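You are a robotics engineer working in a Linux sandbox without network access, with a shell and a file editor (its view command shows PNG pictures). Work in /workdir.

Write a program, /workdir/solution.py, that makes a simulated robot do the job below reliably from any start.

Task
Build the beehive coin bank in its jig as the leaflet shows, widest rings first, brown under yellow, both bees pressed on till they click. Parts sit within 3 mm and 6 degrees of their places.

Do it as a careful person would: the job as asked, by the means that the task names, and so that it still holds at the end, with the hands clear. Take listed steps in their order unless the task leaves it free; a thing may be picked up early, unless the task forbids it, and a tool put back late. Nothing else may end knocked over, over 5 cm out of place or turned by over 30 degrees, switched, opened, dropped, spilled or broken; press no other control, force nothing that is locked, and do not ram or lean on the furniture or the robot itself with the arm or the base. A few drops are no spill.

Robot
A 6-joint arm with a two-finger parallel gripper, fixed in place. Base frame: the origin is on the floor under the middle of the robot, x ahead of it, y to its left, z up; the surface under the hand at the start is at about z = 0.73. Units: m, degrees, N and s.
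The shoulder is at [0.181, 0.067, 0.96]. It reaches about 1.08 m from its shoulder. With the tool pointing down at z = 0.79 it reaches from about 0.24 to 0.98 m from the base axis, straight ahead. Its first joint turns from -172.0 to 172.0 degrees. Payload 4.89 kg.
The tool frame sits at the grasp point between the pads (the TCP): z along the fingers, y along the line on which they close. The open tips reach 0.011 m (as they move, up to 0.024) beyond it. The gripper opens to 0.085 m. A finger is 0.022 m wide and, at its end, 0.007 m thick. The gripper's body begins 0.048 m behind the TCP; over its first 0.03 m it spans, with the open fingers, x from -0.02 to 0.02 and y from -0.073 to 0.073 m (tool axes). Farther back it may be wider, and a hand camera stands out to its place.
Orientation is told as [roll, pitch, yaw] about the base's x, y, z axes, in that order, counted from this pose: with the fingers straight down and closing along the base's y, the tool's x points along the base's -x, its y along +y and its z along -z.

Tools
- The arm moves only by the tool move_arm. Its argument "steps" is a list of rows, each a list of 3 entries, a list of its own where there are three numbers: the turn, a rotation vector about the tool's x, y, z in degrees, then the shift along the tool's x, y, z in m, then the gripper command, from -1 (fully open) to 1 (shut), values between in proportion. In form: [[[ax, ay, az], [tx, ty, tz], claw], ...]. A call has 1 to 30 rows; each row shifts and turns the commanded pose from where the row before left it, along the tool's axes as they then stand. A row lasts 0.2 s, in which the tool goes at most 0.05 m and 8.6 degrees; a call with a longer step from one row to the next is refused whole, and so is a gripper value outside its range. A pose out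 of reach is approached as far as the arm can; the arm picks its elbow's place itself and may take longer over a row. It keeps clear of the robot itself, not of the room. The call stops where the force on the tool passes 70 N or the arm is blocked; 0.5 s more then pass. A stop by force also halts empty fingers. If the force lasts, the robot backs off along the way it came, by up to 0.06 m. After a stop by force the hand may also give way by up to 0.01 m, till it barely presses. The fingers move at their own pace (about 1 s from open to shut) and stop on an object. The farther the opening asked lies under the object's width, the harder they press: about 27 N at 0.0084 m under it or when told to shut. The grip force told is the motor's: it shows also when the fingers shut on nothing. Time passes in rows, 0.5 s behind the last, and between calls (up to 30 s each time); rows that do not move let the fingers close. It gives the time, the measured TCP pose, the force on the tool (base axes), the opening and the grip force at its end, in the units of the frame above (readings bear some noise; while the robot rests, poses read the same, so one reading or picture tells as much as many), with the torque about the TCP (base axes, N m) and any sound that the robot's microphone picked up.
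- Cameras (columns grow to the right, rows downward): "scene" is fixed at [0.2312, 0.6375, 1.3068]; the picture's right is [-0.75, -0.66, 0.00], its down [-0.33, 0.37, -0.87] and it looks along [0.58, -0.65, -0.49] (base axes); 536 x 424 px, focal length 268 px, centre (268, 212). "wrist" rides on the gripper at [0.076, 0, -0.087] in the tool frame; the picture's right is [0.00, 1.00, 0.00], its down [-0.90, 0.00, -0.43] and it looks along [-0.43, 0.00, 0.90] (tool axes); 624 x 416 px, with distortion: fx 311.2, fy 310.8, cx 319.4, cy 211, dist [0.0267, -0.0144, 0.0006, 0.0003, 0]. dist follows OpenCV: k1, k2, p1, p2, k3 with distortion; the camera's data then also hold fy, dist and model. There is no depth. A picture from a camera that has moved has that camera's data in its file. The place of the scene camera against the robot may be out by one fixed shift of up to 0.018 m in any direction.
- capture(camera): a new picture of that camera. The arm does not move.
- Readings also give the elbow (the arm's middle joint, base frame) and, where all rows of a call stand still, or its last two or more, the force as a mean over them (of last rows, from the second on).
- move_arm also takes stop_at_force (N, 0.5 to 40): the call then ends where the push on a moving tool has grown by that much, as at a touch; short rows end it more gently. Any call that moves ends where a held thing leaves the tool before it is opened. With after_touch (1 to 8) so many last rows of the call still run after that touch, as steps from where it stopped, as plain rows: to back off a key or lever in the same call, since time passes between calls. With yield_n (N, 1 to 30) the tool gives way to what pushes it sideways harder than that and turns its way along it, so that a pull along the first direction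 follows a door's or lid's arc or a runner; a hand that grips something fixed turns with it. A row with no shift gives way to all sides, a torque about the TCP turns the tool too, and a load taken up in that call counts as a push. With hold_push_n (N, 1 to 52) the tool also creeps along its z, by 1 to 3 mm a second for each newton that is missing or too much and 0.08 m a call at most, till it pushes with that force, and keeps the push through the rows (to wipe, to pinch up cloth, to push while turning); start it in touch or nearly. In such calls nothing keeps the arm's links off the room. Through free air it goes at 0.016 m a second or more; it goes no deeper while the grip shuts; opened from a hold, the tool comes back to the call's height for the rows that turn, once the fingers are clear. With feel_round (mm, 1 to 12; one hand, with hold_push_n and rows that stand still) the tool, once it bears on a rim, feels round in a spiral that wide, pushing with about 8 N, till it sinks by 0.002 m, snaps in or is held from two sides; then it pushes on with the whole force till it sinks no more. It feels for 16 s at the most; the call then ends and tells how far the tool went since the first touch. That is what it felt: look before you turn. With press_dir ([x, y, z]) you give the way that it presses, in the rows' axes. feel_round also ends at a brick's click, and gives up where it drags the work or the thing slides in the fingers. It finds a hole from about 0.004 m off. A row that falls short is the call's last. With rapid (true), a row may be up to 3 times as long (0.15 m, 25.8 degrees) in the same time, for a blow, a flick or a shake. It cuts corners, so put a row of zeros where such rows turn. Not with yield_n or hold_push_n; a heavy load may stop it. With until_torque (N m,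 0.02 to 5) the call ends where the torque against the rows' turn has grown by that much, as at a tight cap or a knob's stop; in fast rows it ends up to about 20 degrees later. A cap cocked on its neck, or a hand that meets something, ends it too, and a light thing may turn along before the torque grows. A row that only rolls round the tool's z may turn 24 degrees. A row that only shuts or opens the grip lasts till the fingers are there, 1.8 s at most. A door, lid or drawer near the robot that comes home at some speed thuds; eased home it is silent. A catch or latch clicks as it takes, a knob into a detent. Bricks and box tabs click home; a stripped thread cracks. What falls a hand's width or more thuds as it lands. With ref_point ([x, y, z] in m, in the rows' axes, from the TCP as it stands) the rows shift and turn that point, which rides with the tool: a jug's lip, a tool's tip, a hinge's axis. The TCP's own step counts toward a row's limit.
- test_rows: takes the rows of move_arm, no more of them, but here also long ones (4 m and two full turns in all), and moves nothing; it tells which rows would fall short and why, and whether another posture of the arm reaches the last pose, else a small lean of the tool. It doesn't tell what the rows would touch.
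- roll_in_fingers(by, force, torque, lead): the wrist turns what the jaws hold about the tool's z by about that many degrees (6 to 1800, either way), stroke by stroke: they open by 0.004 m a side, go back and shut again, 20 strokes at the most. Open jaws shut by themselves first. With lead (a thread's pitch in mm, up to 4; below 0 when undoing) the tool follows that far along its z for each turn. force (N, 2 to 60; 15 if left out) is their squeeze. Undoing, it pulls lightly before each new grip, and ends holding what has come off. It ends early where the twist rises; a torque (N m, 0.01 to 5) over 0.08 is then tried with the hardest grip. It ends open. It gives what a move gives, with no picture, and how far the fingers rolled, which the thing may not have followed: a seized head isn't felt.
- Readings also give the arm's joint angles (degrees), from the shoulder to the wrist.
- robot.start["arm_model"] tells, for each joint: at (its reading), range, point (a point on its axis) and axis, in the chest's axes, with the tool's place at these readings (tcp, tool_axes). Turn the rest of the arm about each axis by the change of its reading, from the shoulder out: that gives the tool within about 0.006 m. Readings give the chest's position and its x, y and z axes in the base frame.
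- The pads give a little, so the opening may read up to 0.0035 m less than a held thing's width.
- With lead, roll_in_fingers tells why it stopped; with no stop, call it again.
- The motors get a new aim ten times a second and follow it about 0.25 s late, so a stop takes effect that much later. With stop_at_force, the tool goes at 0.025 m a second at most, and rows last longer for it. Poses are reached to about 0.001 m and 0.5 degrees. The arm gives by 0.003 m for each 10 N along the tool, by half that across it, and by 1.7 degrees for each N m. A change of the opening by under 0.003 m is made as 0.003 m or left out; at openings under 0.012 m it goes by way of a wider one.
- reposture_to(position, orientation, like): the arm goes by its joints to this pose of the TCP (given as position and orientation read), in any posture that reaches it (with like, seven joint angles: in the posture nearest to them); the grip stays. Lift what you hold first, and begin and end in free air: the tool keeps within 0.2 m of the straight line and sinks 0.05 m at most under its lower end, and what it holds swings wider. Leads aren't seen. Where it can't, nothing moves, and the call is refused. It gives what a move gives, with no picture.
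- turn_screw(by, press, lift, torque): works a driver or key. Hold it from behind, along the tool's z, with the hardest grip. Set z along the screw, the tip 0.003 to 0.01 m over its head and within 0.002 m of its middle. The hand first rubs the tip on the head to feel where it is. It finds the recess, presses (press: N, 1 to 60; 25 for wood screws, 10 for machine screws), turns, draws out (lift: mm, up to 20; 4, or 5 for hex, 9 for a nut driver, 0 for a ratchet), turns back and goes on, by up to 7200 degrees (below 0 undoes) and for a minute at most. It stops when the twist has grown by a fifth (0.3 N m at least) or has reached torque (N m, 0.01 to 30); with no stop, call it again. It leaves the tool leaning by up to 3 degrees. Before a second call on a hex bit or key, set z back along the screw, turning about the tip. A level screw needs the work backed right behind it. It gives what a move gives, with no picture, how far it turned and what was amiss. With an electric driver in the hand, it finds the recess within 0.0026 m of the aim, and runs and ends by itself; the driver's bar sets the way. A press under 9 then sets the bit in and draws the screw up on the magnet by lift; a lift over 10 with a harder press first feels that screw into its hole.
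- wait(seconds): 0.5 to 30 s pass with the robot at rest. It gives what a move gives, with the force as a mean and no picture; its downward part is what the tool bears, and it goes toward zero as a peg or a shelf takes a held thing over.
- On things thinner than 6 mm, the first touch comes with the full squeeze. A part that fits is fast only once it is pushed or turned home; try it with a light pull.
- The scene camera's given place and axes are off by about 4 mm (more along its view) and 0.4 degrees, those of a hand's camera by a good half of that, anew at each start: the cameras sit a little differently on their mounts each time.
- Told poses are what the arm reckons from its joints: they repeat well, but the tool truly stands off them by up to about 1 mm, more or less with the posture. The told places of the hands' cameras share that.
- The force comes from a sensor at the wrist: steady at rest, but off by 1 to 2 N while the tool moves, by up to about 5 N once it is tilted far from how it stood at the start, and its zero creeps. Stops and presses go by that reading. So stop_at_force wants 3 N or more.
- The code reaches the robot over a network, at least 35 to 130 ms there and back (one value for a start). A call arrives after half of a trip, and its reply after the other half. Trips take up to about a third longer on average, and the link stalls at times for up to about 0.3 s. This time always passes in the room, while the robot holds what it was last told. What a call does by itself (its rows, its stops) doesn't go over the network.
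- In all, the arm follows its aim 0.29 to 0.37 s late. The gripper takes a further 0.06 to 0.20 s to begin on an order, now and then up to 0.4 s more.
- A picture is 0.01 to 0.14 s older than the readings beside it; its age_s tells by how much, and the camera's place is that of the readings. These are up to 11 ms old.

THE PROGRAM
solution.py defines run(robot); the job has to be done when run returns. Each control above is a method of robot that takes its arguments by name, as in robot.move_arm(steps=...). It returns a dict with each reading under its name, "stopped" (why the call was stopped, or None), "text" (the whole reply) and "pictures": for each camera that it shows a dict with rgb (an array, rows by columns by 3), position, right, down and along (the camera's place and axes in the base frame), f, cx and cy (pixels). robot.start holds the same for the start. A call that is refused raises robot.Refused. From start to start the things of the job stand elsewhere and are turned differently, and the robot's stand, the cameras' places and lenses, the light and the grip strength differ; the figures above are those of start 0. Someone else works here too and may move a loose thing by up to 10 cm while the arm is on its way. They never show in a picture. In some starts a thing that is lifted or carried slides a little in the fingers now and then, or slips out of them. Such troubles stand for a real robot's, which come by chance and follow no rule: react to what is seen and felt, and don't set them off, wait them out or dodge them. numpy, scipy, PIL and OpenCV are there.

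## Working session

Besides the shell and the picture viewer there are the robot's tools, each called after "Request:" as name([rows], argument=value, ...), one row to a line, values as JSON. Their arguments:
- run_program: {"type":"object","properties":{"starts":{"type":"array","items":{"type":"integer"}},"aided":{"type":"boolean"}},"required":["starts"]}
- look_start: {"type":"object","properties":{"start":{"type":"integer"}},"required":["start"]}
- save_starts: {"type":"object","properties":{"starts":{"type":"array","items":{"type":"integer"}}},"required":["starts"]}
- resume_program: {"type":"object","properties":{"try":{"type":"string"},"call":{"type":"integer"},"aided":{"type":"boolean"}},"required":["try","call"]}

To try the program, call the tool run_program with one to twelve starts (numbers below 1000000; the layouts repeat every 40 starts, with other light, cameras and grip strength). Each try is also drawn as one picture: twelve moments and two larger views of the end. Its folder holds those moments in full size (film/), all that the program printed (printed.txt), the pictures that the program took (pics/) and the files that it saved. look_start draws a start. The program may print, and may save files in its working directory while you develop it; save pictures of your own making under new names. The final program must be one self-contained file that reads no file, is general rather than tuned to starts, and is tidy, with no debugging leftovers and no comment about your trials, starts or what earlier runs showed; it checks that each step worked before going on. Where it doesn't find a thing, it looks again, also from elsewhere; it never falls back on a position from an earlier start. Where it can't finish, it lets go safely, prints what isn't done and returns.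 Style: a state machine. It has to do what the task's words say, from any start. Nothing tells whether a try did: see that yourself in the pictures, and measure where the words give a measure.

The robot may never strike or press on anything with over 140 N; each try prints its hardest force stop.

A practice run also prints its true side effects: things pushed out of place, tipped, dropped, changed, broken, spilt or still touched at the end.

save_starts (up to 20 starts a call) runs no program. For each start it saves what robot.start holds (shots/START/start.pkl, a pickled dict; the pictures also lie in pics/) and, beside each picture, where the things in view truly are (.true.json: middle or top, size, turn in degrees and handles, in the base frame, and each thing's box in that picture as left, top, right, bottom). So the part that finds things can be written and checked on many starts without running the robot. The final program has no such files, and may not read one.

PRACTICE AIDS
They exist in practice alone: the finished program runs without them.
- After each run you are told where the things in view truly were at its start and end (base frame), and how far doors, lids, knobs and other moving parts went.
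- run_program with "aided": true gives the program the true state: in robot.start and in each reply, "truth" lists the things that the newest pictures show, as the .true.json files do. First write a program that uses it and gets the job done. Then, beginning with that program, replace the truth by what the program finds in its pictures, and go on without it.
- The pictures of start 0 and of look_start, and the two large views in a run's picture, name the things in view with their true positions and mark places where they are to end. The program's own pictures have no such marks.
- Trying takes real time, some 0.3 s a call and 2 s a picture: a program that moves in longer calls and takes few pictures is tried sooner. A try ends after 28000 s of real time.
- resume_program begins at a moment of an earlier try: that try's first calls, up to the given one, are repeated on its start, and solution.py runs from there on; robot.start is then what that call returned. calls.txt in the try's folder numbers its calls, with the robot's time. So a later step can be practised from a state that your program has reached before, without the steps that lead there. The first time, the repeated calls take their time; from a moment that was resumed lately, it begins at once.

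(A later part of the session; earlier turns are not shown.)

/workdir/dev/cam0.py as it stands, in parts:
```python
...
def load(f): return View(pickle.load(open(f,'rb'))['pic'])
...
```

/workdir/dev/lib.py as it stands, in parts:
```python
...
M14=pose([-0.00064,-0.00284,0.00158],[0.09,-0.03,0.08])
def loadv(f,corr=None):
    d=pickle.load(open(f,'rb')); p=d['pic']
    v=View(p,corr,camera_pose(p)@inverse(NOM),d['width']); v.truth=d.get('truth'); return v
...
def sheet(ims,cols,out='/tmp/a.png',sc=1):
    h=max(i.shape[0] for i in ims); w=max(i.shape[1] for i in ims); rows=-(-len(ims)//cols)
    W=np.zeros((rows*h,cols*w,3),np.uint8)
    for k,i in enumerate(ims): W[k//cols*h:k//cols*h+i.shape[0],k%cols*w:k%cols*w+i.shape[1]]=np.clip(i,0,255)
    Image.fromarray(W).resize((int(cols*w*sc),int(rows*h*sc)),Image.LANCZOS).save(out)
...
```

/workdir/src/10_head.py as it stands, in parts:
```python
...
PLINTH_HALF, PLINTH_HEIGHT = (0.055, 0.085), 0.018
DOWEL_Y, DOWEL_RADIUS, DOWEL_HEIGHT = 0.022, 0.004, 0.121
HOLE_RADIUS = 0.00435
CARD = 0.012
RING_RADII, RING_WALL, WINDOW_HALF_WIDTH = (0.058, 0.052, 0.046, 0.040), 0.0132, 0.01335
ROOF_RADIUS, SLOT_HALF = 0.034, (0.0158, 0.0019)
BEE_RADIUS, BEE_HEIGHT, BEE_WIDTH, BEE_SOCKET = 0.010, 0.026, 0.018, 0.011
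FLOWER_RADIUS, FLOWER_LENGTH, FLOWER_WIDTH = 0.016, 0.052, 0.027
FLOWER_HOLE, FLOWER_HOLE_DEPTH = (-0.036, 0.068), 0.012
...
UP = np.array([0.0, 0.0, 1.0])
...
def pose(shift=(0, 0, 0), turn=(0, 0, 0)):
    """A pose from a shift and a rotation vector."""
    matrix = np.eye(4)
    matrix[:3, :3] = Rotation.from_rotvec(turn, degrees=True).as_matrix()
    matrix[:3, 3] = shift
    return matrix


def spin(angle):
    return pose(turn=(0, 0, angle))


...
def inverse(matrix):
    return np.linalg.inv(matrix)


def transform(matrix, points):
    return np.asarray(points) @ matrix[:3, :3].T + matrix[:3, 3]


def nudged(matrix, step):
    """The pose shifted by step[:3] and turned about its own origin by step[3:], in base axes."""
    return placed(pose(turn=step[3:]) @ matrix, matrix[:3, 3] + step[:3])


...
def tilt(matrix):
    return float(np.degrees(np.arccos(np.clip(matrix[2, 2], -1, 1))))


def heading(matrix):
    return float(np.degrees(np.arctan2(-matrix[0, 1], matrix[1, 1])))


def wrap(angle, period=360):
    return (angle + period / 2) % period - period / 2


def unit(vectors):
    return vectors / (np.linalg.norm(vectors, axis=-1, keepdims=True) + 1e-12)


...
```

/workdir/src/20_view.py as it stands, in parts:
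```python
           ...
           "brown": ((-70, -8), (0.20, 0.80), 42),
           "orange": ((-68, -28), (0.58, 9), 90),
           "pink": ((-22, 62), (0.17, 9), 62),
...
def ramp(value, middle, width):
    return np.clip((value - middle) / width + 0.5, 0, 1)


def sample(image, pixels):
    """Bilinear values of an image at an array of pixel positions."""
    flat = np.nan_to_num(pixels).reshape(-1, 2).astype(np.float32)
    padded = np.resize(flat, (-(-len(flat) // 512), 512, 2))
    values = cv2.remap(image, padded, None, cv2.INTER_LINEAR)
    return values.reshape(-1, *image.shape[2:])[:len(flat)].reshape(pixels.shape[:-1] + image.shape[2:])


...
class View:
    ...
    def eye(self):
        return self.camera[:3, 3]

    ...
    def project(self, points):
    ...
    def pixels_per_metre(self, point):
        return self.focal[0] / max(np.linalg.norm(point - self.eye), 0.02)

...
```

View /tmp/a.png

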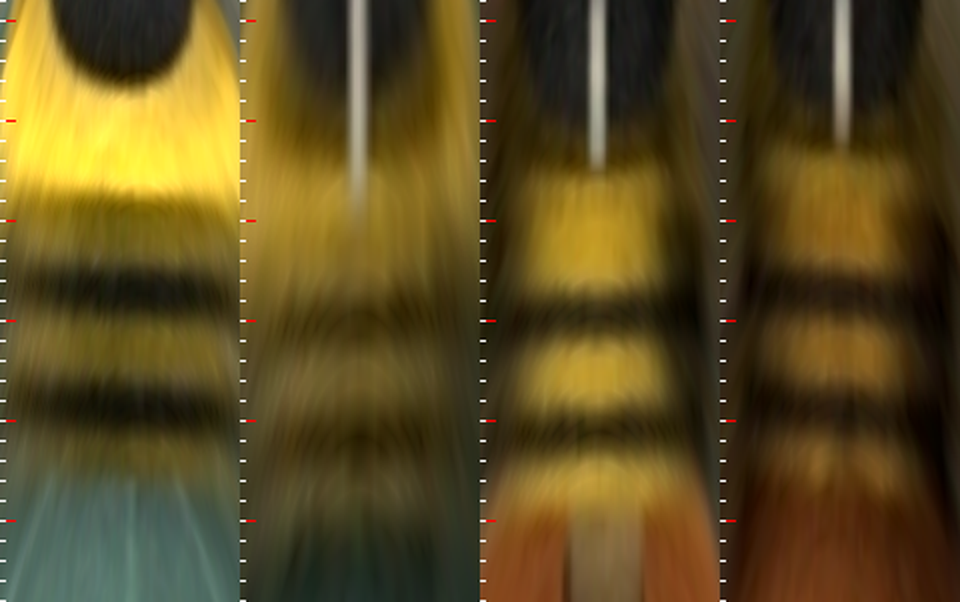

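```bash
cd /workdir && cat > src/30_shapes.py <<'E'


# ---------------------------------------------------------------- what the parts look like

@dataclass
class Shape:
    """A part's looks and bulk in its own frame, whose origin is the middle of its underside."""
    colour: str
    height: float
    solid: np.ndarray                              # points on its surface
    marks: list                                    # (colour, points, normals, weight) on its surface
    rim: tuple = None                              # (points, outward normals) round its top face
    balls: list = field(default_factory=list)      # (centre, radius) of what hides its own marks
    rests: list = field(default_factory=list)      # the poses in which it rests on a floor at z = 0

    @property
    def middle(self):
        return self.height / 2 * UP


def circle(count):
    angles = np.arange(count) * 2 * np.pi / count
    return np.c_[np.cos(angles), np.sin(angles), np.zeros(count)]


def round_rim(centre, radius, outward=1, count=12):
    return np.array([*centre, 0]) + radius * circle(count), outward * circle(count)


def straight_rim(corners, trim, outward=1):
    """Points along a polygon that is listed counter-clockwise, short of its corners."""
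    corners = np.c_[corners, np.zeros(len(corners))]
    points, normals = [], []
    for start, end in zip(corners, np.roll(corners, -1, axis=0)):
        length, along = np.linalg.norm(end - start), unit(end - start)
        for step in np.linspace(trim, length - trim, int(length / 0.004)) if length > 3 * trim else []:
            points.append(start + step * along)
            normals.append(outward * np.cross(along, UP))
    return np.array(points), np.array(normals)


def rectangle(half_x, half_y):
    return np.array([(half_x, half_y), (-half_x, half_y), (-half_x, -half_y), (half_x, -half_y)])


def hexagon(radius):
    return radius * circle(6)[:, [1, 0]][::-1]


def joined(rims, z):
    return np.vstack([rim[0] for rim in rims]) + z * UP, np.vstack([rim[1] for rim in rims])


def upward(points):
    return np.tile(UP, (len(points), 1))


def column(centre, radius, low, high):
    heights = np.linspace(low, high, 2 + int((high - low) / 0.005))
    return np.vstack([np.array([*centre, z]) + radius * circle(12) for z in heights])


def slab(colour, height, rims, inner=()):
    """A flat piece: its colour shows just inside its rim and not just outside."""
    points, normals = joined(rims, height)
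    inside, outside = (points - 0.0025 * normals)[::3], (points + 0.003 * normals)[1::3]
    inside = np.vstack([inside, *[np.array(point) + height * UP for point in inner]])
    solid = np.vstack([points, points - height * UP, points - height / 2 * UP, points - 0.006 * normals])
    marks = [(colour, inside, upward(inside), 1.0), (colour, outside, upward(outside), -1.0)]
    return Shape(colour, height, solid, marks, (points, normals), rests=[np.eye(4)])


def apothem(radius):
    return radius * np.cos(np.pi / 6)


def plate_shape(colour, radius, window):
    holes = [round_rim((0, side * DOWEL_Y), HOLE_RADIUS, -1) for side in (-1, 1)]
    return slab(colour, CARD, [straight_rim(hexagon(radius), 0.005),
                               straight_rim(rectangle(*window), 0.002, -1), *holes])


def plinth_shape():
    holes = [round_rim((FLOWER_HOLE[0], side * FLOWER_HOLE[1]), HOLE_RADIUS, -1) for side in (-1, 1)]
    return slab("green", PLINTH_HEIGHT, [straight_rim(rectangle(*PLINTH_HALF), 0.009), *holes])


def lying(height, lean):
    """A part on its side, its middle at this height and its top raised by this angle."""
    return [pose((0, 0, height), (0, 90 - lean, 0)) @ spin(roll) for roll in (0, 60, 120)]


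def bee_shape():
    around, head, head_radius = circle(16), np.array([0, 0, BEE_HEIGHT - 0.008]), 0.008

    def bands(*heights):
        return np.vstack([BEE_RADIUS * around + z * UP for z in heights]), np.tile(around, (len(heights), 1))

    shoulder = (BEE_RADIUS - 0.001) * around + 0.014 * UP
    crown = unit(np.vstack([around + lift * UP for lift in (0, 0.6, 1.8)]))
    wings = np.array([(0, side * y, z) for side in (-1, 1) for y, z in ((0.009, 0.0245), (0.0115, 0.024), (0.012, 0.021))])
    marks = [("amber", *bands(0.001, 0.0068, 0.0125), 0.9), ("black", *bands(0.0039, 0.0097), 0.5),
             ("amber", shoulder, upward(shoulder), 0.4), ("black", head + head_radius * crown, crown, 0.5),
             ("pale", wings, np.zeros_like(wings), 0.12)]
    balls = [(head, head_radius - 0.0005), (0.007 * UP, 0.0065)]
    rests = [np.eye(4)] + [rest @ pose(-BEE_HEIGHT / 2 * UP) for rest in lying(BEE_RADIUS, 0)]
    return Shape("amber", BEE_HEIGHT, column((0, 0), BEE_RADIUS, 0, BEE_HEIGHT), marks, None, balls, rests)


def flower_shape(colour):
    petals, top = 0.0098 * circle(6)[:, [1, 0, 2]], FLOWER_LENGTH * UP
    normals = np.vstack([transform(spin(angle), unit(petals)) for angle in (-56, -28, 0, 28, 56)])
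    points = np.tile(petals, (5, 1)) + 0.0063 * normals + top
    inside, outside = np.vstack([petals + top, (points - 0.002 * normals)[::2]]), (points + 0.003 * normals)[1::2]
    heart = 0.003 * circle(6) + top
    stem = np.linspace(0.002, 0.036, 9)[:, None] * UP
    marks = [(colour, inside, upward(inside), 0.8), (colour, outside, upward(outside), -0.8),
             ("amber", heart, upward(heart), 0.2), ("stem", stem, np.zeros_like(stem), 0.2)]
    balls = [(centre + top - CARD / 2 * UP, 0.0059) for centre in (*petals, 0 * UP)]
    solid = np.vstack([column((0, 0), FLOWER_RADIUS, FLOWER_LENGTH - CARD, FLOWER_LENGTH),
                       column((0, 0), DOWEL_RADIUS, 0, FLOWER_LENGTH)])
    rests = [np.eye(4)] + [rest @ pose(-top / 2) for rest in lying(0.0105, 14)[:1]]
    return Shape(colour, FLOWER_LENGTH, solid, marks, (points, normals), balls, rests)
E
cat > src/40_fit.py <<'E'


# ---------------------------------------------------------------- fitting shapes to pictures

def moved_points(poses, points):
    return np.swapaxes(poses[:, :3, :3] @ points.T, 1, 2) + poses[:, None, :3, 3]


def exposure(shape, eyes, points, normals):
    """How well each mark is turned to each eye and free of the part's own bulk, from 0 to 1."""
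    rays = unit(eyes[:, None] - points)
    shown = np.where(normals.any(axis=1), ramp((rays * normals).sum(-1), 0.25, 0.3), 1.0)
    for centre, radius in shape.balls:
        along = (rays * (centre - points)).sum(-1)
        shown = shown * ((along < 0) | (((centre - points) ** 2).sum(-1) - along ** 2 > radius ** 2))
    return shown


def likeness(shape, poses, views, blur):
    """For each pose: how far the pictures agree with the shape (-1 to 1), and how much of it they show."""
    gain, seen = np.zeros(len(poses)), np.zeros(len(poses))
    for view in views:
        sigma = 2 ** round(np.log2(np.clip(blur * view.pixels_per_metre(poses[0, :3, 3]), 0.5, 8)))
        eyes = ((view.eye - poses[:, :3, 3])[:, None] @ poses[:, :3, :3])[:, 0]
        for colour, points, normals, weight in shape.marks:
            pixels = view.project(moved_points(poses, points))
            shown = sample(view.clear, pixels) * exposure(shape, eyes, points, normals)
            found = sample(view.colour(colour, sigma), pixels)
            gain += weight * (shown * found).mean(1)
            seen += max(weight, 0) * shown.mean(1)
    return gain / (seen + 0.1), seen


def anneal(shape, start, views, spread, axes=np.eye(3), blur=0.004, rounds=12, count=120):
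    """The likeliest pose near start. spread: shifts along and turns about these axes (0 holds one fixed)."""
    generator, spread = np.random.default_rng(0), np.array(spread, float)
    pivot, mean, scatter = transform(start, shape.middle), np.zeros(6), np.eye(6)
    for blur in np.geomspace(blur, 0.0005, rounds):
        draws = np.vstack([mean, mean + generator.standard_normal((count, 6)) @ np.linalg.cholesky(scatter).T])
        steps = draws * spread
        turns = Rotation.from_rotvec(steps[:, 3:] @ axes.T, degrees=True).as_matrix()
        poses = np.tile(start, (len(draws), 1, 1))
        poses[:, :3, :3] = turns @ start[:3, :3]
        poses[:, :3, 3] = pivot + steps[:, :3] @ axes.T + turns @ (start[:3, 3] - pivot)
        scores = likeness(shape, poses, views, blur)[0]
        best = np.argsort(0.004 * (draws ** 2).sum(1) - scores)[:count // 7]
        offsets = draws[best] - mean
        mean = draws[best].mean(0)
        scatter = 0.25 * scatter + 0.75 * offsets.T @ offsets / len(best) + 1e-5 * np.eye(6)
    return poses[best[0]], float(scores[best[0]])


def guesses(shape, views, rests, centre, reach, count):
    """The best few distinct poses on a grid, among the places where the shape's colour shows."""
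    size = float(np.linalg.norm(shape.solid[:, :2], axis=1).max())
    step = float(np.clip(size / 7, 0.003, 0.008))
    grid = np.stack(np.meshgrid(*[np.arange(-r, r + step, step) for r in reach], [0.0]), -1)[:, :, 0] + [*centre[:2], 0]
    window = np.ones((2 * int(size / step) + 1,) * 2, np.uint8)
    poses = []
    for rest in rests:
        spots = grid + transform(rest, shape.height * UP if tilt(rest) < 45 else shape.middle)[2] * UP
        coloured = np.zeros(grid.shape[:2], np.float32)
        for view in views:
            pixels = view.project(spots)
            coloured = np.maximum(coloured, sample(view.colour(shape.colour, 1), pixels) * sample(view.clear, pixels))
        places = grid[cv2.dilate(coloured, window) > 0.4]
        yaws = np.arange(0, 360, 20) if tilt(rest) > 45 else np.arange(-90, 90, 12 if size > 0.02 else 45)
        for yaw in yaws:
            batch = np.tile(spin(yaw) @ rest, (len(places), 1, 1))
            batch[:, :3, 3] += places
            poses.append(batch)
    poses = np.vstack(poses)
    if not len(poses):
        return []
    scores = np.concatenate([likeness(shape, poses[i:i + 2000], views, 0.7 * step)[0]
                             for i in range(0, len(poses), 2000)])
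    chosen = []
    while len(chosen) < count and scores.max() > 0.15:
        chosen.append(poses[scores.argmax()])
        near = np.linalg.norm(poses[:, :3, 3] - chosen[-1][:3, 3], axis=1) < size / 2
        alike = np.einsum("nij,ij->n", poses[:, :3, :3], chosen[-1][:3, :3]) > 2.4
        scores[near & alike] = -1
    return chosen


def find_edges(shape, where, view, reach):
    """Looks across the rim for the end of the shape's colour.

    Returns the rim points that show such an edge, its pixels and normals, and how many points are in view.
    """
    points, normals = transform(where, shape.rim[0]), shape.rim[1] @ where[:3, :3].T
    pixels = view.project(points)
    along = unit(view.project(points + 1e-4 * np.cross(where[:3, 2], normals)) - pixels)
    across = along[:, ::-1] * [1, -1]
    across *= np.sign((across * (view.project(points + 1e-4 * normals) - pixels)).sum(1))[:, None]
    span = float(np.clip(reach * view.pixels_per_metre(where[:3, 3]), 2, 20))
    offsets = np.arange(-span - 4, span + 4.01, 0.5)
    line = pixels[:, None] + offsets[:, None] * across[:, None]
    profile = sum(sample(view.image, line + side * along[:, None]) for side in (-0.8, 0, 0.8)) / 3
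    slope = np.linalg.norm(gaussian_filter1d(profile, 1.3, axis=1, order=1), axis=2)
    colour = uniform_filter1d(sample(view.colour(shape.colour), line), 4, axis=1)
    drop = np.roll(colour, 5, axis=1) * (1.15 - np.roll(colour, -5, axis=1))
    peaks = (slope >= np.roll(slope, 1, axis=1)) & (slope >= np.roll(slope, -1, axis=1)) & (abs(offsets) <= span)
    merit = peaks * (slope > 1.2) * np.sqrt(slope) * drop * np.exp(-0.5 * (offsets / span) ** 2)
    rows, index = np.arange(len(points)), np.clip(merit.argmax(1), 1, len(offsets) - 2)
    before, peak, after = (slope[rows, index + k] for k in (-1, 0, 1))
    offset = offsets[index] + 0.25 * (before - after) / np.minimum(before - 2 * peak + after, -1e-6)
    edges = pixels + offset[:, None] * across
    in_view = sample(view.clear, pixels) > 0.99
    found = in_view & (merit[rows, index] > 0.45) & (sample(view.clear, edges) > 0.99)
    return shape.rim[0][found], edges[found], across[found], int(in_view.sum())


def misfit(where, view, edges):
    points, pixels, across, _ = edges
    return ((view.project(transform(where, points)) - pixels) * across).sum(1)


def polish(shape, start, views, free=(1, 1, 1, 1, 1, 1), reaches=(0.004, 0.002, 0.001)):
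    """Fits the rim to the edges. Returns the pose, and the share and number of rim points that lie on one."""
    scale, where = np.array([0.001, 0.001, 0.001, 1, 1, 1]) * free, start
    for reach in reaches:
        edges = [find_edges(shape, where, view, reach) for view in views]

        def residuals(step):
            trial = nudged(where, step * scale)
            return np.concatenate([misfit(trial, view, e) for view, e in zip(views, edges)] + [0.1 * step])

        fit = least_squares(residuals, np.zeros(6), loss="cauchy", f_scale=max(0.4, 400 * reach), max_nfev=12)
        where = nudged(where, fit.x * scale)
    hits = int((abs(fit.fun[:-6]) < 0.9).sum())
    return where, hits / max(sum(e[3] for e in edges), 1), hits
E
python3 - <<'E'
import re
p='/workdir/src/20_view.py'; s=open(p).read()
s=s.replace('''"orange": ((-68, -28), (0.58, 9), 90),''','''"orange": ((-68, -28), (0.58, 9), 55),
           "stem": ((-141, -100), (0.50, 9), 16),''')
open(p,'w').write(s)
p='/workdir/src/10_head.py'; s=open(p).read()
s=s.replace("BEE_RADIUS, BEE_HEIGHT, BEE_WIDTH, BEE_SOCKET = 0.010, 0.026, 0.018, 0.011","BEE_RADIUS, BEE_HEIGHT, BEE_SOCKET = 0.009, 0.026, 0.011")
open(p,'w').write(s)
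E
cat >> dev/lib.py <<'E'
SH={}
for i,n in enumerate(['widest','wide','narrow','narrowest']):
    for c in ('brown','yellow'): SH[f'{n} {c} ring']=plate_shape(c,RING_RADII[i],(apothem(RING_RADII[i])-RING_WALL,WINDOW_HALF_WIDTH))
SH['slotted hive roof']=plate_shape('orange',ROOF_RADIUS,SLOT_HALF); SH['hive plinth']=plinth_shape(); SH['bee cap']=bee_shape()
for c in ('pink','blue'): SH[c+' card flower']=flower_shape(c)
def tpose(t):
    sh=SH[t['name']]; c=np.array(t['centre'])
    if t['name']=='hive plinth': c=np.r_[c[:2],0.75]
    else: c=c-sh.middle
    return pose(c,(0,0,t['yaw']+90))
def perr(a,b): return np.r_[(a[:3,3]-b[:3,3])*1000,wrap(heading(a)-heading(b),180),tilt(a)]
def draw(v,items,gain=1.2):
    im=np.clip(v.image*gain,0,255).astype(np.uint8); im=cv2.resize(im,None,fx=2,fy=2,interpolation=cv2.INTER_CUBIC)
    for sh,P in items:
        if sh.rim is not None:
            for q in v.project(transform(P,sh.rim[0])): cv2.circle(im,tuple(np.round(q*2+0.5).astype(int).tolist()),1,(255,0,255),-1)
        if sh.balls:
            e=transform(inverse(P),v.eye)[None]
            for col,pts,nr,w in sh.marks:
                ex=exposure(sh,e,pts,nr)[0]
                for q in v.project(transform(P,pts))[ex>0.4]: cv2.circle(im,tuple(np.round(q*2+0.5).astype(int).tolist()),1,{'amber':(255,0,0),'black':(0,255,255),'pale':(0,0,255)}.get(col,(0,255,0)) if w>0 else (255,255,255),-1)
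    return im
E
cat > /tmp/t.py <<'E'
import sys; sys.path.insert(0,'/workdir/dev')
from lib import *
ims=[]
names=list(SH)[:9]
for k,n in enumerate(names):
    for tag in ('over','hover','end'):
        v=loadv(f'runs/007_start14/{tag}{k}.pkl',M14); t=[t for t in v.truth if t['name']==n][0]; P=tpose(t); sh=SH[n]
        t0=time.time()
        g=guesses(sh,[v],[pose((0,0,P[2,3]))],P[:3,3]+[0.02,0.03,0],(0.12,0.12),3); t1=time.time()
        res=[anneal(sh,x,[v],(0.004,0.004,0.003,3,3,6)) for x in g]; t2=time.time()
        Q,s=max(res,key=lambda r:r[1]); W,share,hits=polish(sh,Q,[v]); t3=time.time()
        print(k,tag,[round(r[1],2) for r in res],perr(Q,P),perr(W,P),round(share,2),hits,np.array([t1-t0,t2-t1,t3-t2]))
E
python3 /tmp/t.py
```

```text
0 over [0.9, 0.68, 0.68] [-0.19 -0.42  0.17 -1.12  0.97] [-0.22  0.09  0.39 -0.04  0.2 ] 1.0 140 [0.26 0.07 0.02]
0 hover [0.82, 0.62, 0.63] [-0.87 -0.08  1.26 -0.73  0.73] [0.18 0.51 1.21 0.02 0.23] 0.96 85 [0.19 0.12 0.04]
0 end [0.69, 0.55, 0.63] [-1.4   1.7  -0.36 -0.86  2.65] [-0.36  0.17  1.24 -0.09  0.23] 0.83 74 [0.23 0.1  0.02]
1 over [0.9, 0.64, 0.57] [ 0.47 -0.05  0.25 -1.49  0.88] [-0.26 -0.04  0.91 -0.04  0.13] 1.0 139 [0.18 0.08 0.02]
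1 hover [0.8, 0.45, 0.57] [-2.08 -0.61  4.33 -0.89  4.17] [-0.46  0.05  1.17 -0.    0.25] 0.98 86 [0.18 0.08 0.02]
1 end [0.75, 0.55, 0.56] [-1.1   0.72  0.63  0.01  2.05] [-0.08  0.1   0.78 -0.1   0.34] 0.88 78 [0.21 0.07 0.02]
2 over [0.9, 0.63, 0.58] [ 0.06  0.27 -0.76  0.16  0.33] [-0.49  0.26 -0.1  -0.01  0.27] 0.98 123 [0.19 0.07 0.02]
2 hover [0.82, 0.58, 0.57] [-1.76 -0.7   0.85 -0.07  1.31] [-0.76  0.37  0.57 -0.12  0.55] 0.95 72 [0.22 0.07 0.02]
2 end [0.6, 0.61, 0.49] [-1.4  -0.14  0.61 -1.11  1.82] [-0.72  0.09  1.17  0.18  0.64] 0.8 61 [0.19 0.07 0.02]
3 over [0.9, 0.47, 0.44] [ 0.2   0.24 -0.09  0.74  0.54] [-0.45 -0.06  0.63 -0.01  0.12] 0.98 122 [0.23 0.06 0.02]
3 hover [0.78, 0.59, 0.55] [-1.76 -1.36  3.55 -1.7   3.52] [ 0.08  0.06  0.27 -0.05  0.56] 1.0 76 [0.2  0.06 0.03]
3 end [0.45, 0.69, 0.39] [-1.77 -3.52  2.85  1.08  1.03] [-0.82 -0.35  0.54 -0.03  0.28] 0.87 66 [0.22 0.07 0.02]
4 over [0.9, 0.59, 0.55] [ 0.29 -0.64  0.52 -0.42  0.41] [-0.26  0.02  0.72 -0.03  0.31] 1.0 109 [0.16 0.06 0.01]
4 hover [0.81, 0.55, 0.58] [-1.8  -0.89  1.87 -2.67  1.86] [-0.55  0.45  0.77 -0.06  0.24] 0.94 64 [0.21 0.06 0.02]
4 end [0.61, 0.62, 0.64] [ -2.74  -1.32   3.37 -51.51   2.28] [ -0.34   0.09   0.84 -59.86   0.44] 0.54 38 [0.17 0.07 0.03]
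5 over [0.9, 0.59, 0.55] [ 0.17 -0.47  0.32 -0.69  0.28] [-0.49 -0.29  0.85 -0.02  0.18] 1.0 109 [0.17 0.07 0.02]
5 hover [0.79, 0.57, 0.55] [-0.8  -0.11  0.06  1.62  1.58] [ 0.08  0.01  0.99 -0.06  0.33] 0.97 65 [0.17 0.1  0.02]
5 end [0.65, 0.52, 0.48] [-0.72 -0.51  1.89  2.5   2.95] [-0.45  0.05  1.3  -0.    0.34] 0.82 55 [0.22 0.06 0.02]
6 over [0.89, 0.71, 0.71] [ 0.34  0.02 -0.82 -1.44  0.65] [-0.07 -0.12  0.93  0.    0.2 ] 1.0 91 [0.14 0.05 0.02]
6 hover [0.77, 0.69, 0.67] [-2.16 -1.12  1.38  3.22  1.98] [-0.4   0.21  0.77 -0.06  0.15] 0.96 55 [0.21 0.07 0.02]
6 end [0.66, 0.64, 0.59] [ -0.82   1.78  -1.35 -52.78   2.09] [ -0.42   0.4    0.48 -60.11   0.12] 0.6 33 [0.2  0.06 0.02]
7 over [0.73, 0.89, 0.72] [-0.08  0.07 -0.13 -0.54  0.16] [-0.23 -0.27  0.97 -0.05  0.14] 1.0 90 [0.16 0.05 0.02]
7 hover [0.75, 0.72, 0.62] [-1.57  0.15  1.42  4.57  0.79] [-0.67  0.1   1.21 -0.13  0.22] 1.0 57 [0.19 0.06 0.02]
7 end [0.72, 0.73, 0.61] [-1.81  0.69  0.41  2.08  3.27] [-0.84 -0.11  1.28 -0.25  0.33] 0.89 51 [0.19 0.09 0.02]
8 over [0.86, 0.52, 0.53] [-0.3  -0.09  0.09  0.29  1.2 ] [-0.3  -0.27  1.13  0.01  0.26] 1.0 86 [0.11 0.05 0.01]
8 hover [0.83, 0.46, 0.4] [-1.2  -1.32  0.92 -0.47  2.83] [-0.78 -1.01  1.25  0.02  0.63] 0.96 67 [0.19 0.05 0.02]
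8 end [0.77, 0.47, 0.4] [-1.14 -1.93  1.97 -1.25  0.15] [-0.41 -1.07  1.59  0.08  0.59] 0.83 58 [0.13 0.05 0.02]
```

```bash
cd /workdir && cat > /tmp/t.py <<'E'
import sys; sys.path.insert(0,'/workdir/dev')
from lib import *
ims=[]
for f in ['end0','bee0','bee1','beeh0','beeh1','beee1','over8','fl0','fl1','flh0','flh1','fle0','hover0','fin']:
    v=loadv(f'runs/007_start14/{f}.pkl',M14)
    for t in v.truth:
        n=t['name']
        if not('bee' in n or 'flower' in n): continue
        P=tpose(t); sh=SH[n]; c=v.project(transform(P,sh.middle))
        if np.linalg.norm(v.eye-P[:3,3])>0.26 or not(30<c[0]<590 and 20<c[1]<390) or v.clear[int(c[1]),int(c[0])]==0: continue
        t0=time.time()
        g=guesses(sh,[v],[pose((0,0,P[2,3]))],P[:3,3]+[0.01,0.01,0],(0.025,0.025),2); t1=time.time()
        if not g: print(f,n,'none'); continue
        res=[anneal(sh,x,[v],(0.002,0.002,0,0,0,20),blur=0.002) for x in g]; t2=time.time()
        Q,s=max(res,key=lambda r:r[1])
        Q6,s6=anneal(sh,Q,[v],(0.002,0.002,0.002,5,5,10),blur=0.001)
        extra=''
        if sh.rim is not None:
            W,share,hits=polish(sh,Q,[v],reaches=(0.002,0.001)); extra=(perr(W,P),round(share,2),hits)
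        print(f,n,[round(r[1],2) for r in res],perr(Q,P),round(s6,2),perr(Q6,P),extra)
        im=draw(v,[(sh,Q)],1.5); x,y=(2*c).astype(int); im=np.pad(im,((110,110),(110,110),(0,0)))
        ims.append(im[y:y+220,x:x+220])
sheet(ims,7)
E
python3 /tmp/t.py
```

```text
end0 bee cap [0.77, 0.68] [ 0.02  0.42  0.   10.45  0.  ] 0.77 [1.05 0.21 1.1  8.45 2.95] Traceback (most recent call last):
  File "/tmp/t.py", line 9, in <module>
    P=tpose(t); sh=SH[n]; c=v.project(transform(P,sh.middle))
  File "/workdir/dev/lib.py", line 36, in tpose
    sh=SH[t['name']]; c=np.array(t['centre'])
       ~~^^^^^^^^^^^
KeyError: 'beehive board'
```

View /tmp/a.png

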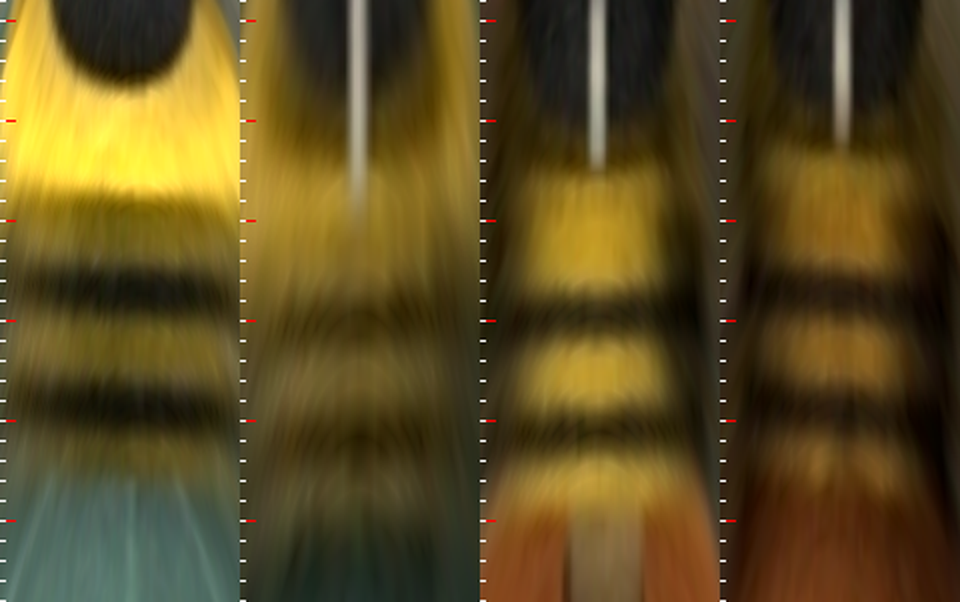

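```bash
cd /workdir && sed -i "s/if not('bee' in n/if not('bee cap' in n/" /tmp/t.py && python3 /tmp/t.py
```

```text
end0 bee cap [0.77, 0.68] [ 0.02  0.42  0.   10.45  0.  ] 0.77 [1.05 0.21 1.1  8.45 2.95] 
bee0 bee cap [0.76, 0.7] [-0.1  -0.91  0.   -0.01  0.  ] 0.76 [-0.27 -1.03  0.1  -0.09  0.8 ] 
bee1 bee cap [0.75, 0.68] [-0.29 -0.5   0.    0.02  0.  ] 0.75 [-0.07 -0.65  0.1   0.14  0.76] 
beeh0 bee cap [0.8, 0.79] [ 0.12 -0.86  0.   78.55  0.  ] 0.81 [-0.87 -0.58 -0.19 71.13  3.15] 
beeh1 bee cap [0.79, 0.79] [-0.52 -0.42  0.   64.15  0.  ] 0.8 [-1.26 -0.51  0.11 70.64  2.76] 
beeh1 bee cap [0.75, 0.65] [-0.04 -0.61  0.    0.38  0.  ] 0.78 [1.8  1.43 0.18 0.54 7.32] 
beee1 bee cap [0.8, 0.8] [ 0.4  -0.17  0.   74.37  0.  ] 0.82 [-0.38  0.32 -0.57 73.46  3.49] 
beee1 bee cap [0.73, 0.64] [ 0.25 -0.05  0.    0.01  0.  ] 0.77 [2.47 1.77 0.2  0.91 7.16] 
over8 bee cap [0.72, 0.66] [-0.34  0.19  0.    0.12  0.  ] 0.73 [ 0.45 -0.6  -0.46 -0.59  5.45] 
over8 bee cap [0.66, 0.55] [-0.41  0.08  0.    0.06  0.  ] 0.76 [ 2.54  2.44  0.68 -0.14  8.98] 
fl0 pink card flower [0.86, 0.86] [-0.48  0.09  0.   56.81  0.  ] 0.89 [-0.27 -2.43  0.66 63.35  3.77] (array([-0.32, -0.73, -0.45, 60.21,  0.49]), 1.0, 30)
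fl0 blue card flower [0.89, 0.88] [-0.04  0.05  0.    0.27  0.  ] 0.89 [-0.04  0.06  0.02  0.34  0.06] (array([-0.28,  0.73, -0.71,  0.35,  0.58]), 1.0, 19)
fl1 pink card flower [0.58, 0.58] [-0.14  0.18  0.   54.02  0.  ] 0.58 [-0.1   0.29 -0.01 54.84  0.07] (array([-0.47,  0.37, -0.16, 59.88,  0.35]), 0.8, 12)
fl1 blue card flower [0.87, 0.87] [-0.09 -0.18  0.    3.46  0.  ] 0.9 [-0.34  2.75  1.04  1.39  3.79] (array([-0.41,  1.86, -1.33,  0.15,  1.05]), 1.0, 30)
flh0 pink card flower [0.86, 0.86] [-0.38  0.53  0.    2.93  0.  ] 0.89 [1.41 4.25 0.34 3.75 5.23] (array([ 2.44, -3.73, -2.29,  2.16,  4.45]), 0.73, 11)
flh0 blue card flower [0.75, 0.74] [  0.4   -0.96   0.   -52.57   0.  ] 0.77 [  1.96   0.23  -0.29 -55.03   2.66] (array([ -1.61,  -3.9 ,  -2.24, -53.54,   4.25]), 0.5, 6)
flh1 blue card flower [0.74, 0.74] [  3.6   -1.14   0.   -83.97   0.  ] 0.78 [  8.64  -2.14   0.17 -80.28   7.25] (array([  5.19,   0.62,  -1.56, -80.35,   1.01]), 0.41, 7)
fle0 pink card flower [0.85, 0.85] [-0.56  0.65  0.    3.15  0.  ] 0.87 [0.66 4.19 0.01 4.54 4.82] (array([ 2.07, -4.03, -2.39,  2.65,  4.27]), 0.67, 10)
fin bee cap [0.67, 0.68] [-0.24  0.73  0.   -5.49  0.  ] 0.69 [-0.25  0.98 -0.48 -4.54  2.94] 
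fin bee cap [0.67, 0.68] [-0.23  0.28  0.    2.34  0.  ] 0.69 [-0.34  0.41 -0.47  2.44  3.27] 
```

View /tmp/a.png

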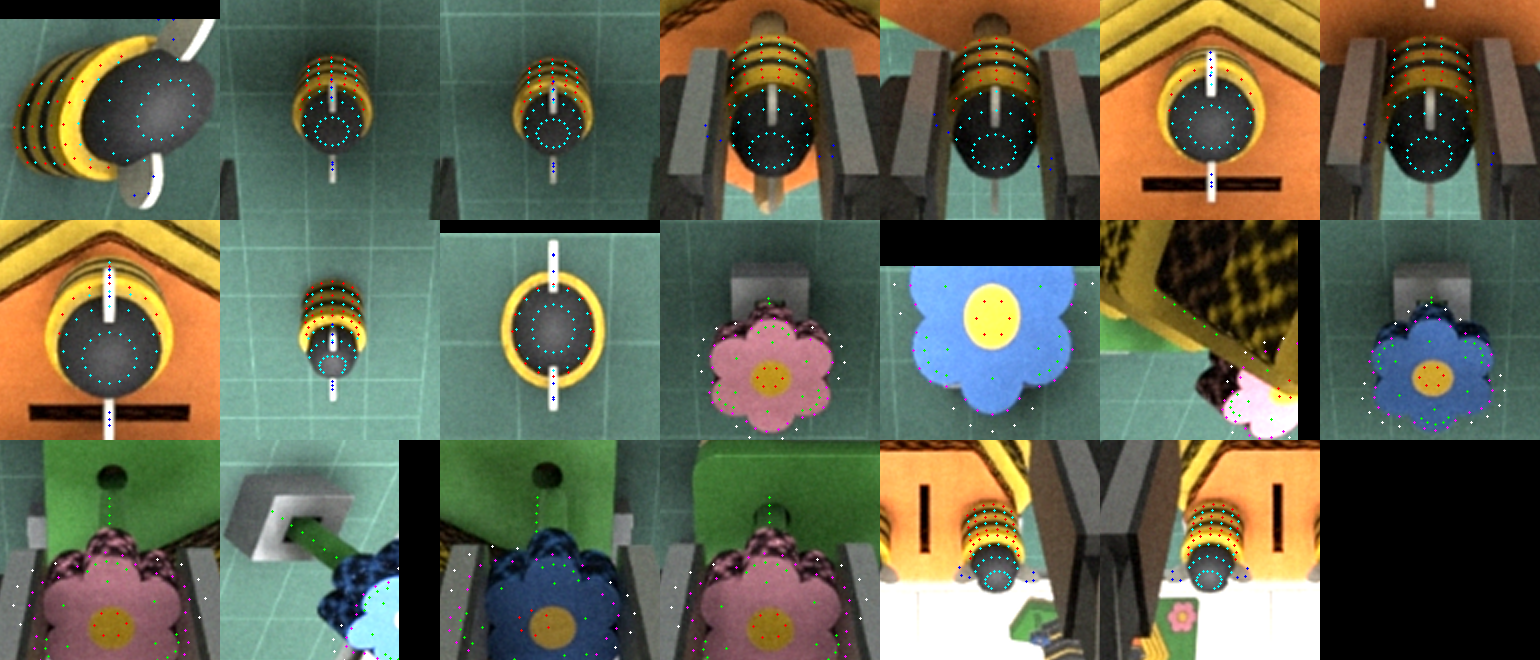

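```bash
cd /workdir
python3 - <<'E'
import pickle
L=pickle.load(open('/workdir/runs/008_start0/log.pkl','rb'))
seen=set()
import glob
for d in glob.glob('/workdir/runs/008_start*'):
    L=pickle.load(open(d+'/log.pkl','rb'))
    for n,tag,kw,r in L:
        s=r.get('stopped')
        if s and s[:60] not in seen: seen.add(s[:60]); print(repr(s))
        if r.get('heard') and r['heard'] not in seen: seen.add(r['heard']); print('heard',repr(r['heard']))
L=pickle.load(open('/workdir/runs/008_start0/log.pkl','rb'))
print([r['text'] for n,tag,kw,r in L if 'mean' in r['text']][3]); print([ {k:v for k,v in r.items() if k not in('truth','text')} for n,tag,kw,r in L if 'mean' in r['text']][3])
E
for s in 0 4 7 13 2 11; do python3 dev/events.py runs/008_start$s | cut -c1-190 | head -12; done
```

```text
"stopped in row 7: the force on the tool changed by as much as was asked; the commanded pose now lies on the row's line, as far along as the tool got"
heard 'snap'
'stopped in row 1: the held thing left the tool; the commanded pose is now the measured one'
'stopped in row 5: the held thing left the tool; the commanded pose is now the measured one'
"stopped in row 23: the force on the tool changed by as much as was asked; the commanded pose now lies on the row's line, as far along as the tool got"
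"stopped in row 14: the force on the tool changed by as much as was asked; the commanded pose now lies on the row's line, as far along as the tool got"
'stopped in row 4: the held thing left the tool; the commanded pose is now the measured one'
heard 'thud'
'stopped in row 12: the held thing left the tool; the commanded pose is now the measured one'
heard 'thud, thud'
'stopped in row 7: the held thing left the tool; the commanded pose is now the measured one'
'stopped in row 8: the held thing left the tool; the commanded pose is now the measured one'
clock: 34.7
position: [0.6965, 0.05, 0.9497]
orientation: [-0.1, 0.1, 90.1]
wrist_force: [0.2, 0.3, -0.1]
mean force: [0.39, 0.23, -0.16]
torque: [-0.03, 0.01, 0.0]
gripper_width: 0.0281
finger_force: 0.0
joint angles: [-7.6, 23.0, 0.0, 91.1, 114.2, 90.1, -97.7]
elbow: [0.225, -0.0148, 1.3509]
joints allow a turn about the tool's z of: [270.0, -70.0]
chest position: [-0.0, -0.0001, 0.96]
chest axes: [[1.0, 0.0, 0.0], [0.0, 1.0, 0.0], [0.0, 0.0, 1.0]]
{'stopped': None, 'clock': 34.7, 'position': [0.6965, 0.05, 0.9497], 'orientation': [-0.1, 0.1, 90.1], 'wrist_force': [0.2, 0.3, -0.1], 'mean force': [0.39, 0.23, -0.16], 'torque': [-0.03, 0.01, 0.0], 'gripper_width': 0.0281, 'finger_force': 0.0, 'joint angles': [-7.6, 23.0, 0.0, 91.1, 114.2, 90.1, -97.7], 'elbow': [0.225, -0.0148, 1.3509], "joints allow a turn about the tool's z of": [270.0, -70.0], 'chest position': [-0.0, -0.0001, 0.96], 'chest axes': [[1.0, 0.0, 0.0], [0.0, 1.0, 0.0], [0.0, 0.0, 1.0]]}
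== runs/008_start0
   moved 27 widest yellow ring during widest yellow ring [0.785 0.333 0.756] [0.812 0.325 0.756] -90.0 0
   slide narrowest brown ring [ 28.    1.1 -20.7   0.   -0.1] [ 27.9   1.6 -26.3   1.   -0.1]
133 206.3 narrowest yellow ring [ 0.6119 -0.2332  0.9081] 90.2 0.0105 0.0 [] stopped in row 4: the held thing left the tool; th
   slide bee cap [  0.    0.  -15.4   0.   -0.2] [  1.  -44.  -31.4   0.   -0.2]
   moved 213 pink card flower during pink card flower [0.854 0.005 0.776] [0.857 0.005 0.776] -90.0 5
229 332.8 blue card flower [0.8538 0.0055 0.959 ] 90.2 0.0508 0.2 ['heard: thud'] 
   moved 242 blue card flower during blue card flower [0.854 0.095 0.776] [0.857 0.095 0.776] -90.0 5
254 361.4 blue card flower [0.8523 0.0955 0.8092] 90.2 0.0284 9.7 [] stopped in row 1: the held thing left the tool; th
256 364.7 blue card flower [0.6582 0.05   0.9579] 0.2 0.024 0.1 [] stopped in row 12: the held thing left the tool; t
== runs/008_start4
   moved 75 narrow brown ring during narrow brown ring [ 0.8   -0.122  0.756] [ 0.853 -0.104  0.756] -94.0 0
   slide bee cap [  0.4  -0.4 -17.5   0.    0.1] [  0.4 -43.4 -33.5   0.    0.1]
   moved 212 pink card flower during pink card flower [0.954 0.005 0.776] [0.957 0.005 0.776] -90.0 5
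   moved 223 pink card flower during blue card flower [0.955 0.005 0.776] [ 0.903 -0.02   0.77 ] 117.0 100
== runs/008_start7
   slide bee cap [  0.1  -0.5 -17.5   0.    0. ] [  0.1 -44.5 -33.5   0.    0. ]
197 286.7 pink card flower [ 0.8547 -0.0947  0.813 ] -90.1 0.0249 2.1 [] stopped in row 1: the held thing left the tool; th
206 296.8 pink card flower [ 0.8547 -0.0949  0.813 ] -90.1 0.0281 0.1 [] stopped in row 1: the held thing left the tool; th
208 298.2 blue card flower [ 0.8545 -0.0947  0.8629] -59.8 0.0244 0.1 [] stopped in row 5: the held thing left the tool; th
   moved 214 pink card flower during blue card flower [ 0.855 -0.095  0.776] [ 0.817 -0.105  0.765] -72.0 60
== runs/008_start13
   slide bee cap [  0.5   0.3 -16.9   0.    0.1] [  0.5 -43.7 -32.9   0.    0.1]
210 293.4 blue card flower [0.8045 0.0052 0.9609] 89.8 0.0503 0.0 ['heard: thud, thud'] 
   moved 214 pink card flower during blue card flower [0.805 0.005 0.776] [0.853 0.005 0.769] 90.0 99
237 322.3 blue card flower [0.6981 0.071  0.8923] 40.4 0.0248 0.2 [] stopped in row 7: the held thing left the tool; th
== runs/008_start2
   slide bee cap [ -0.1   0.6 -15.7   0.    0.1] [ -0.1 -43.4 -32.7   0.    0.1]
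210 297.2 blue card flower [ 0.9066 -0.0956  0.9602] 89.7 0.0499 0.1 ['heard: thud'] 
   moved 214 pink card flower during blue card flower [ 0.906 -0.095  0.776] [ 0.946 -0.086  0.757] 107.0 122
235 326.5 blue card flower [ 0.9052 -0.0061  0.8108] 89.7 0.0257 6.8 [] stopped in row 1: the held thing left the tool; th
== runs/008_start11
   slide widest yellow ring [ 43.8  -0.3 -18.4   0.    0. ] [ 44.   -0.2 -22.4   1.    0. ]
44 69.8 wide brown ring [0.8094 0.1724 0.9291] 90.0 0.0099 0.1 ['heard: thud'] stopped in row 4: the held thing left the tool; th
   slide bee cap [ -0.3  -1.2 -18.6   0.    0. ] [ -0.3 -44.2 -33.6   0.    0. ]
220 314.6 blue card flower [ 0.8553 -0.0447  0.9615] 89.9 0.0504 0.0 ['heard: thud'] 
   moved 224 pink card flower during blue card flower [ 0.855 -0.045  0.776] [ 0.83  -0.047  0.767] 97.0 55
247 346.3 blue card flower [0.7282 0.0169 0.909 ] 31.6 0.0237 0.1 [] stopped in row 8: the held thing left the tool; th
```

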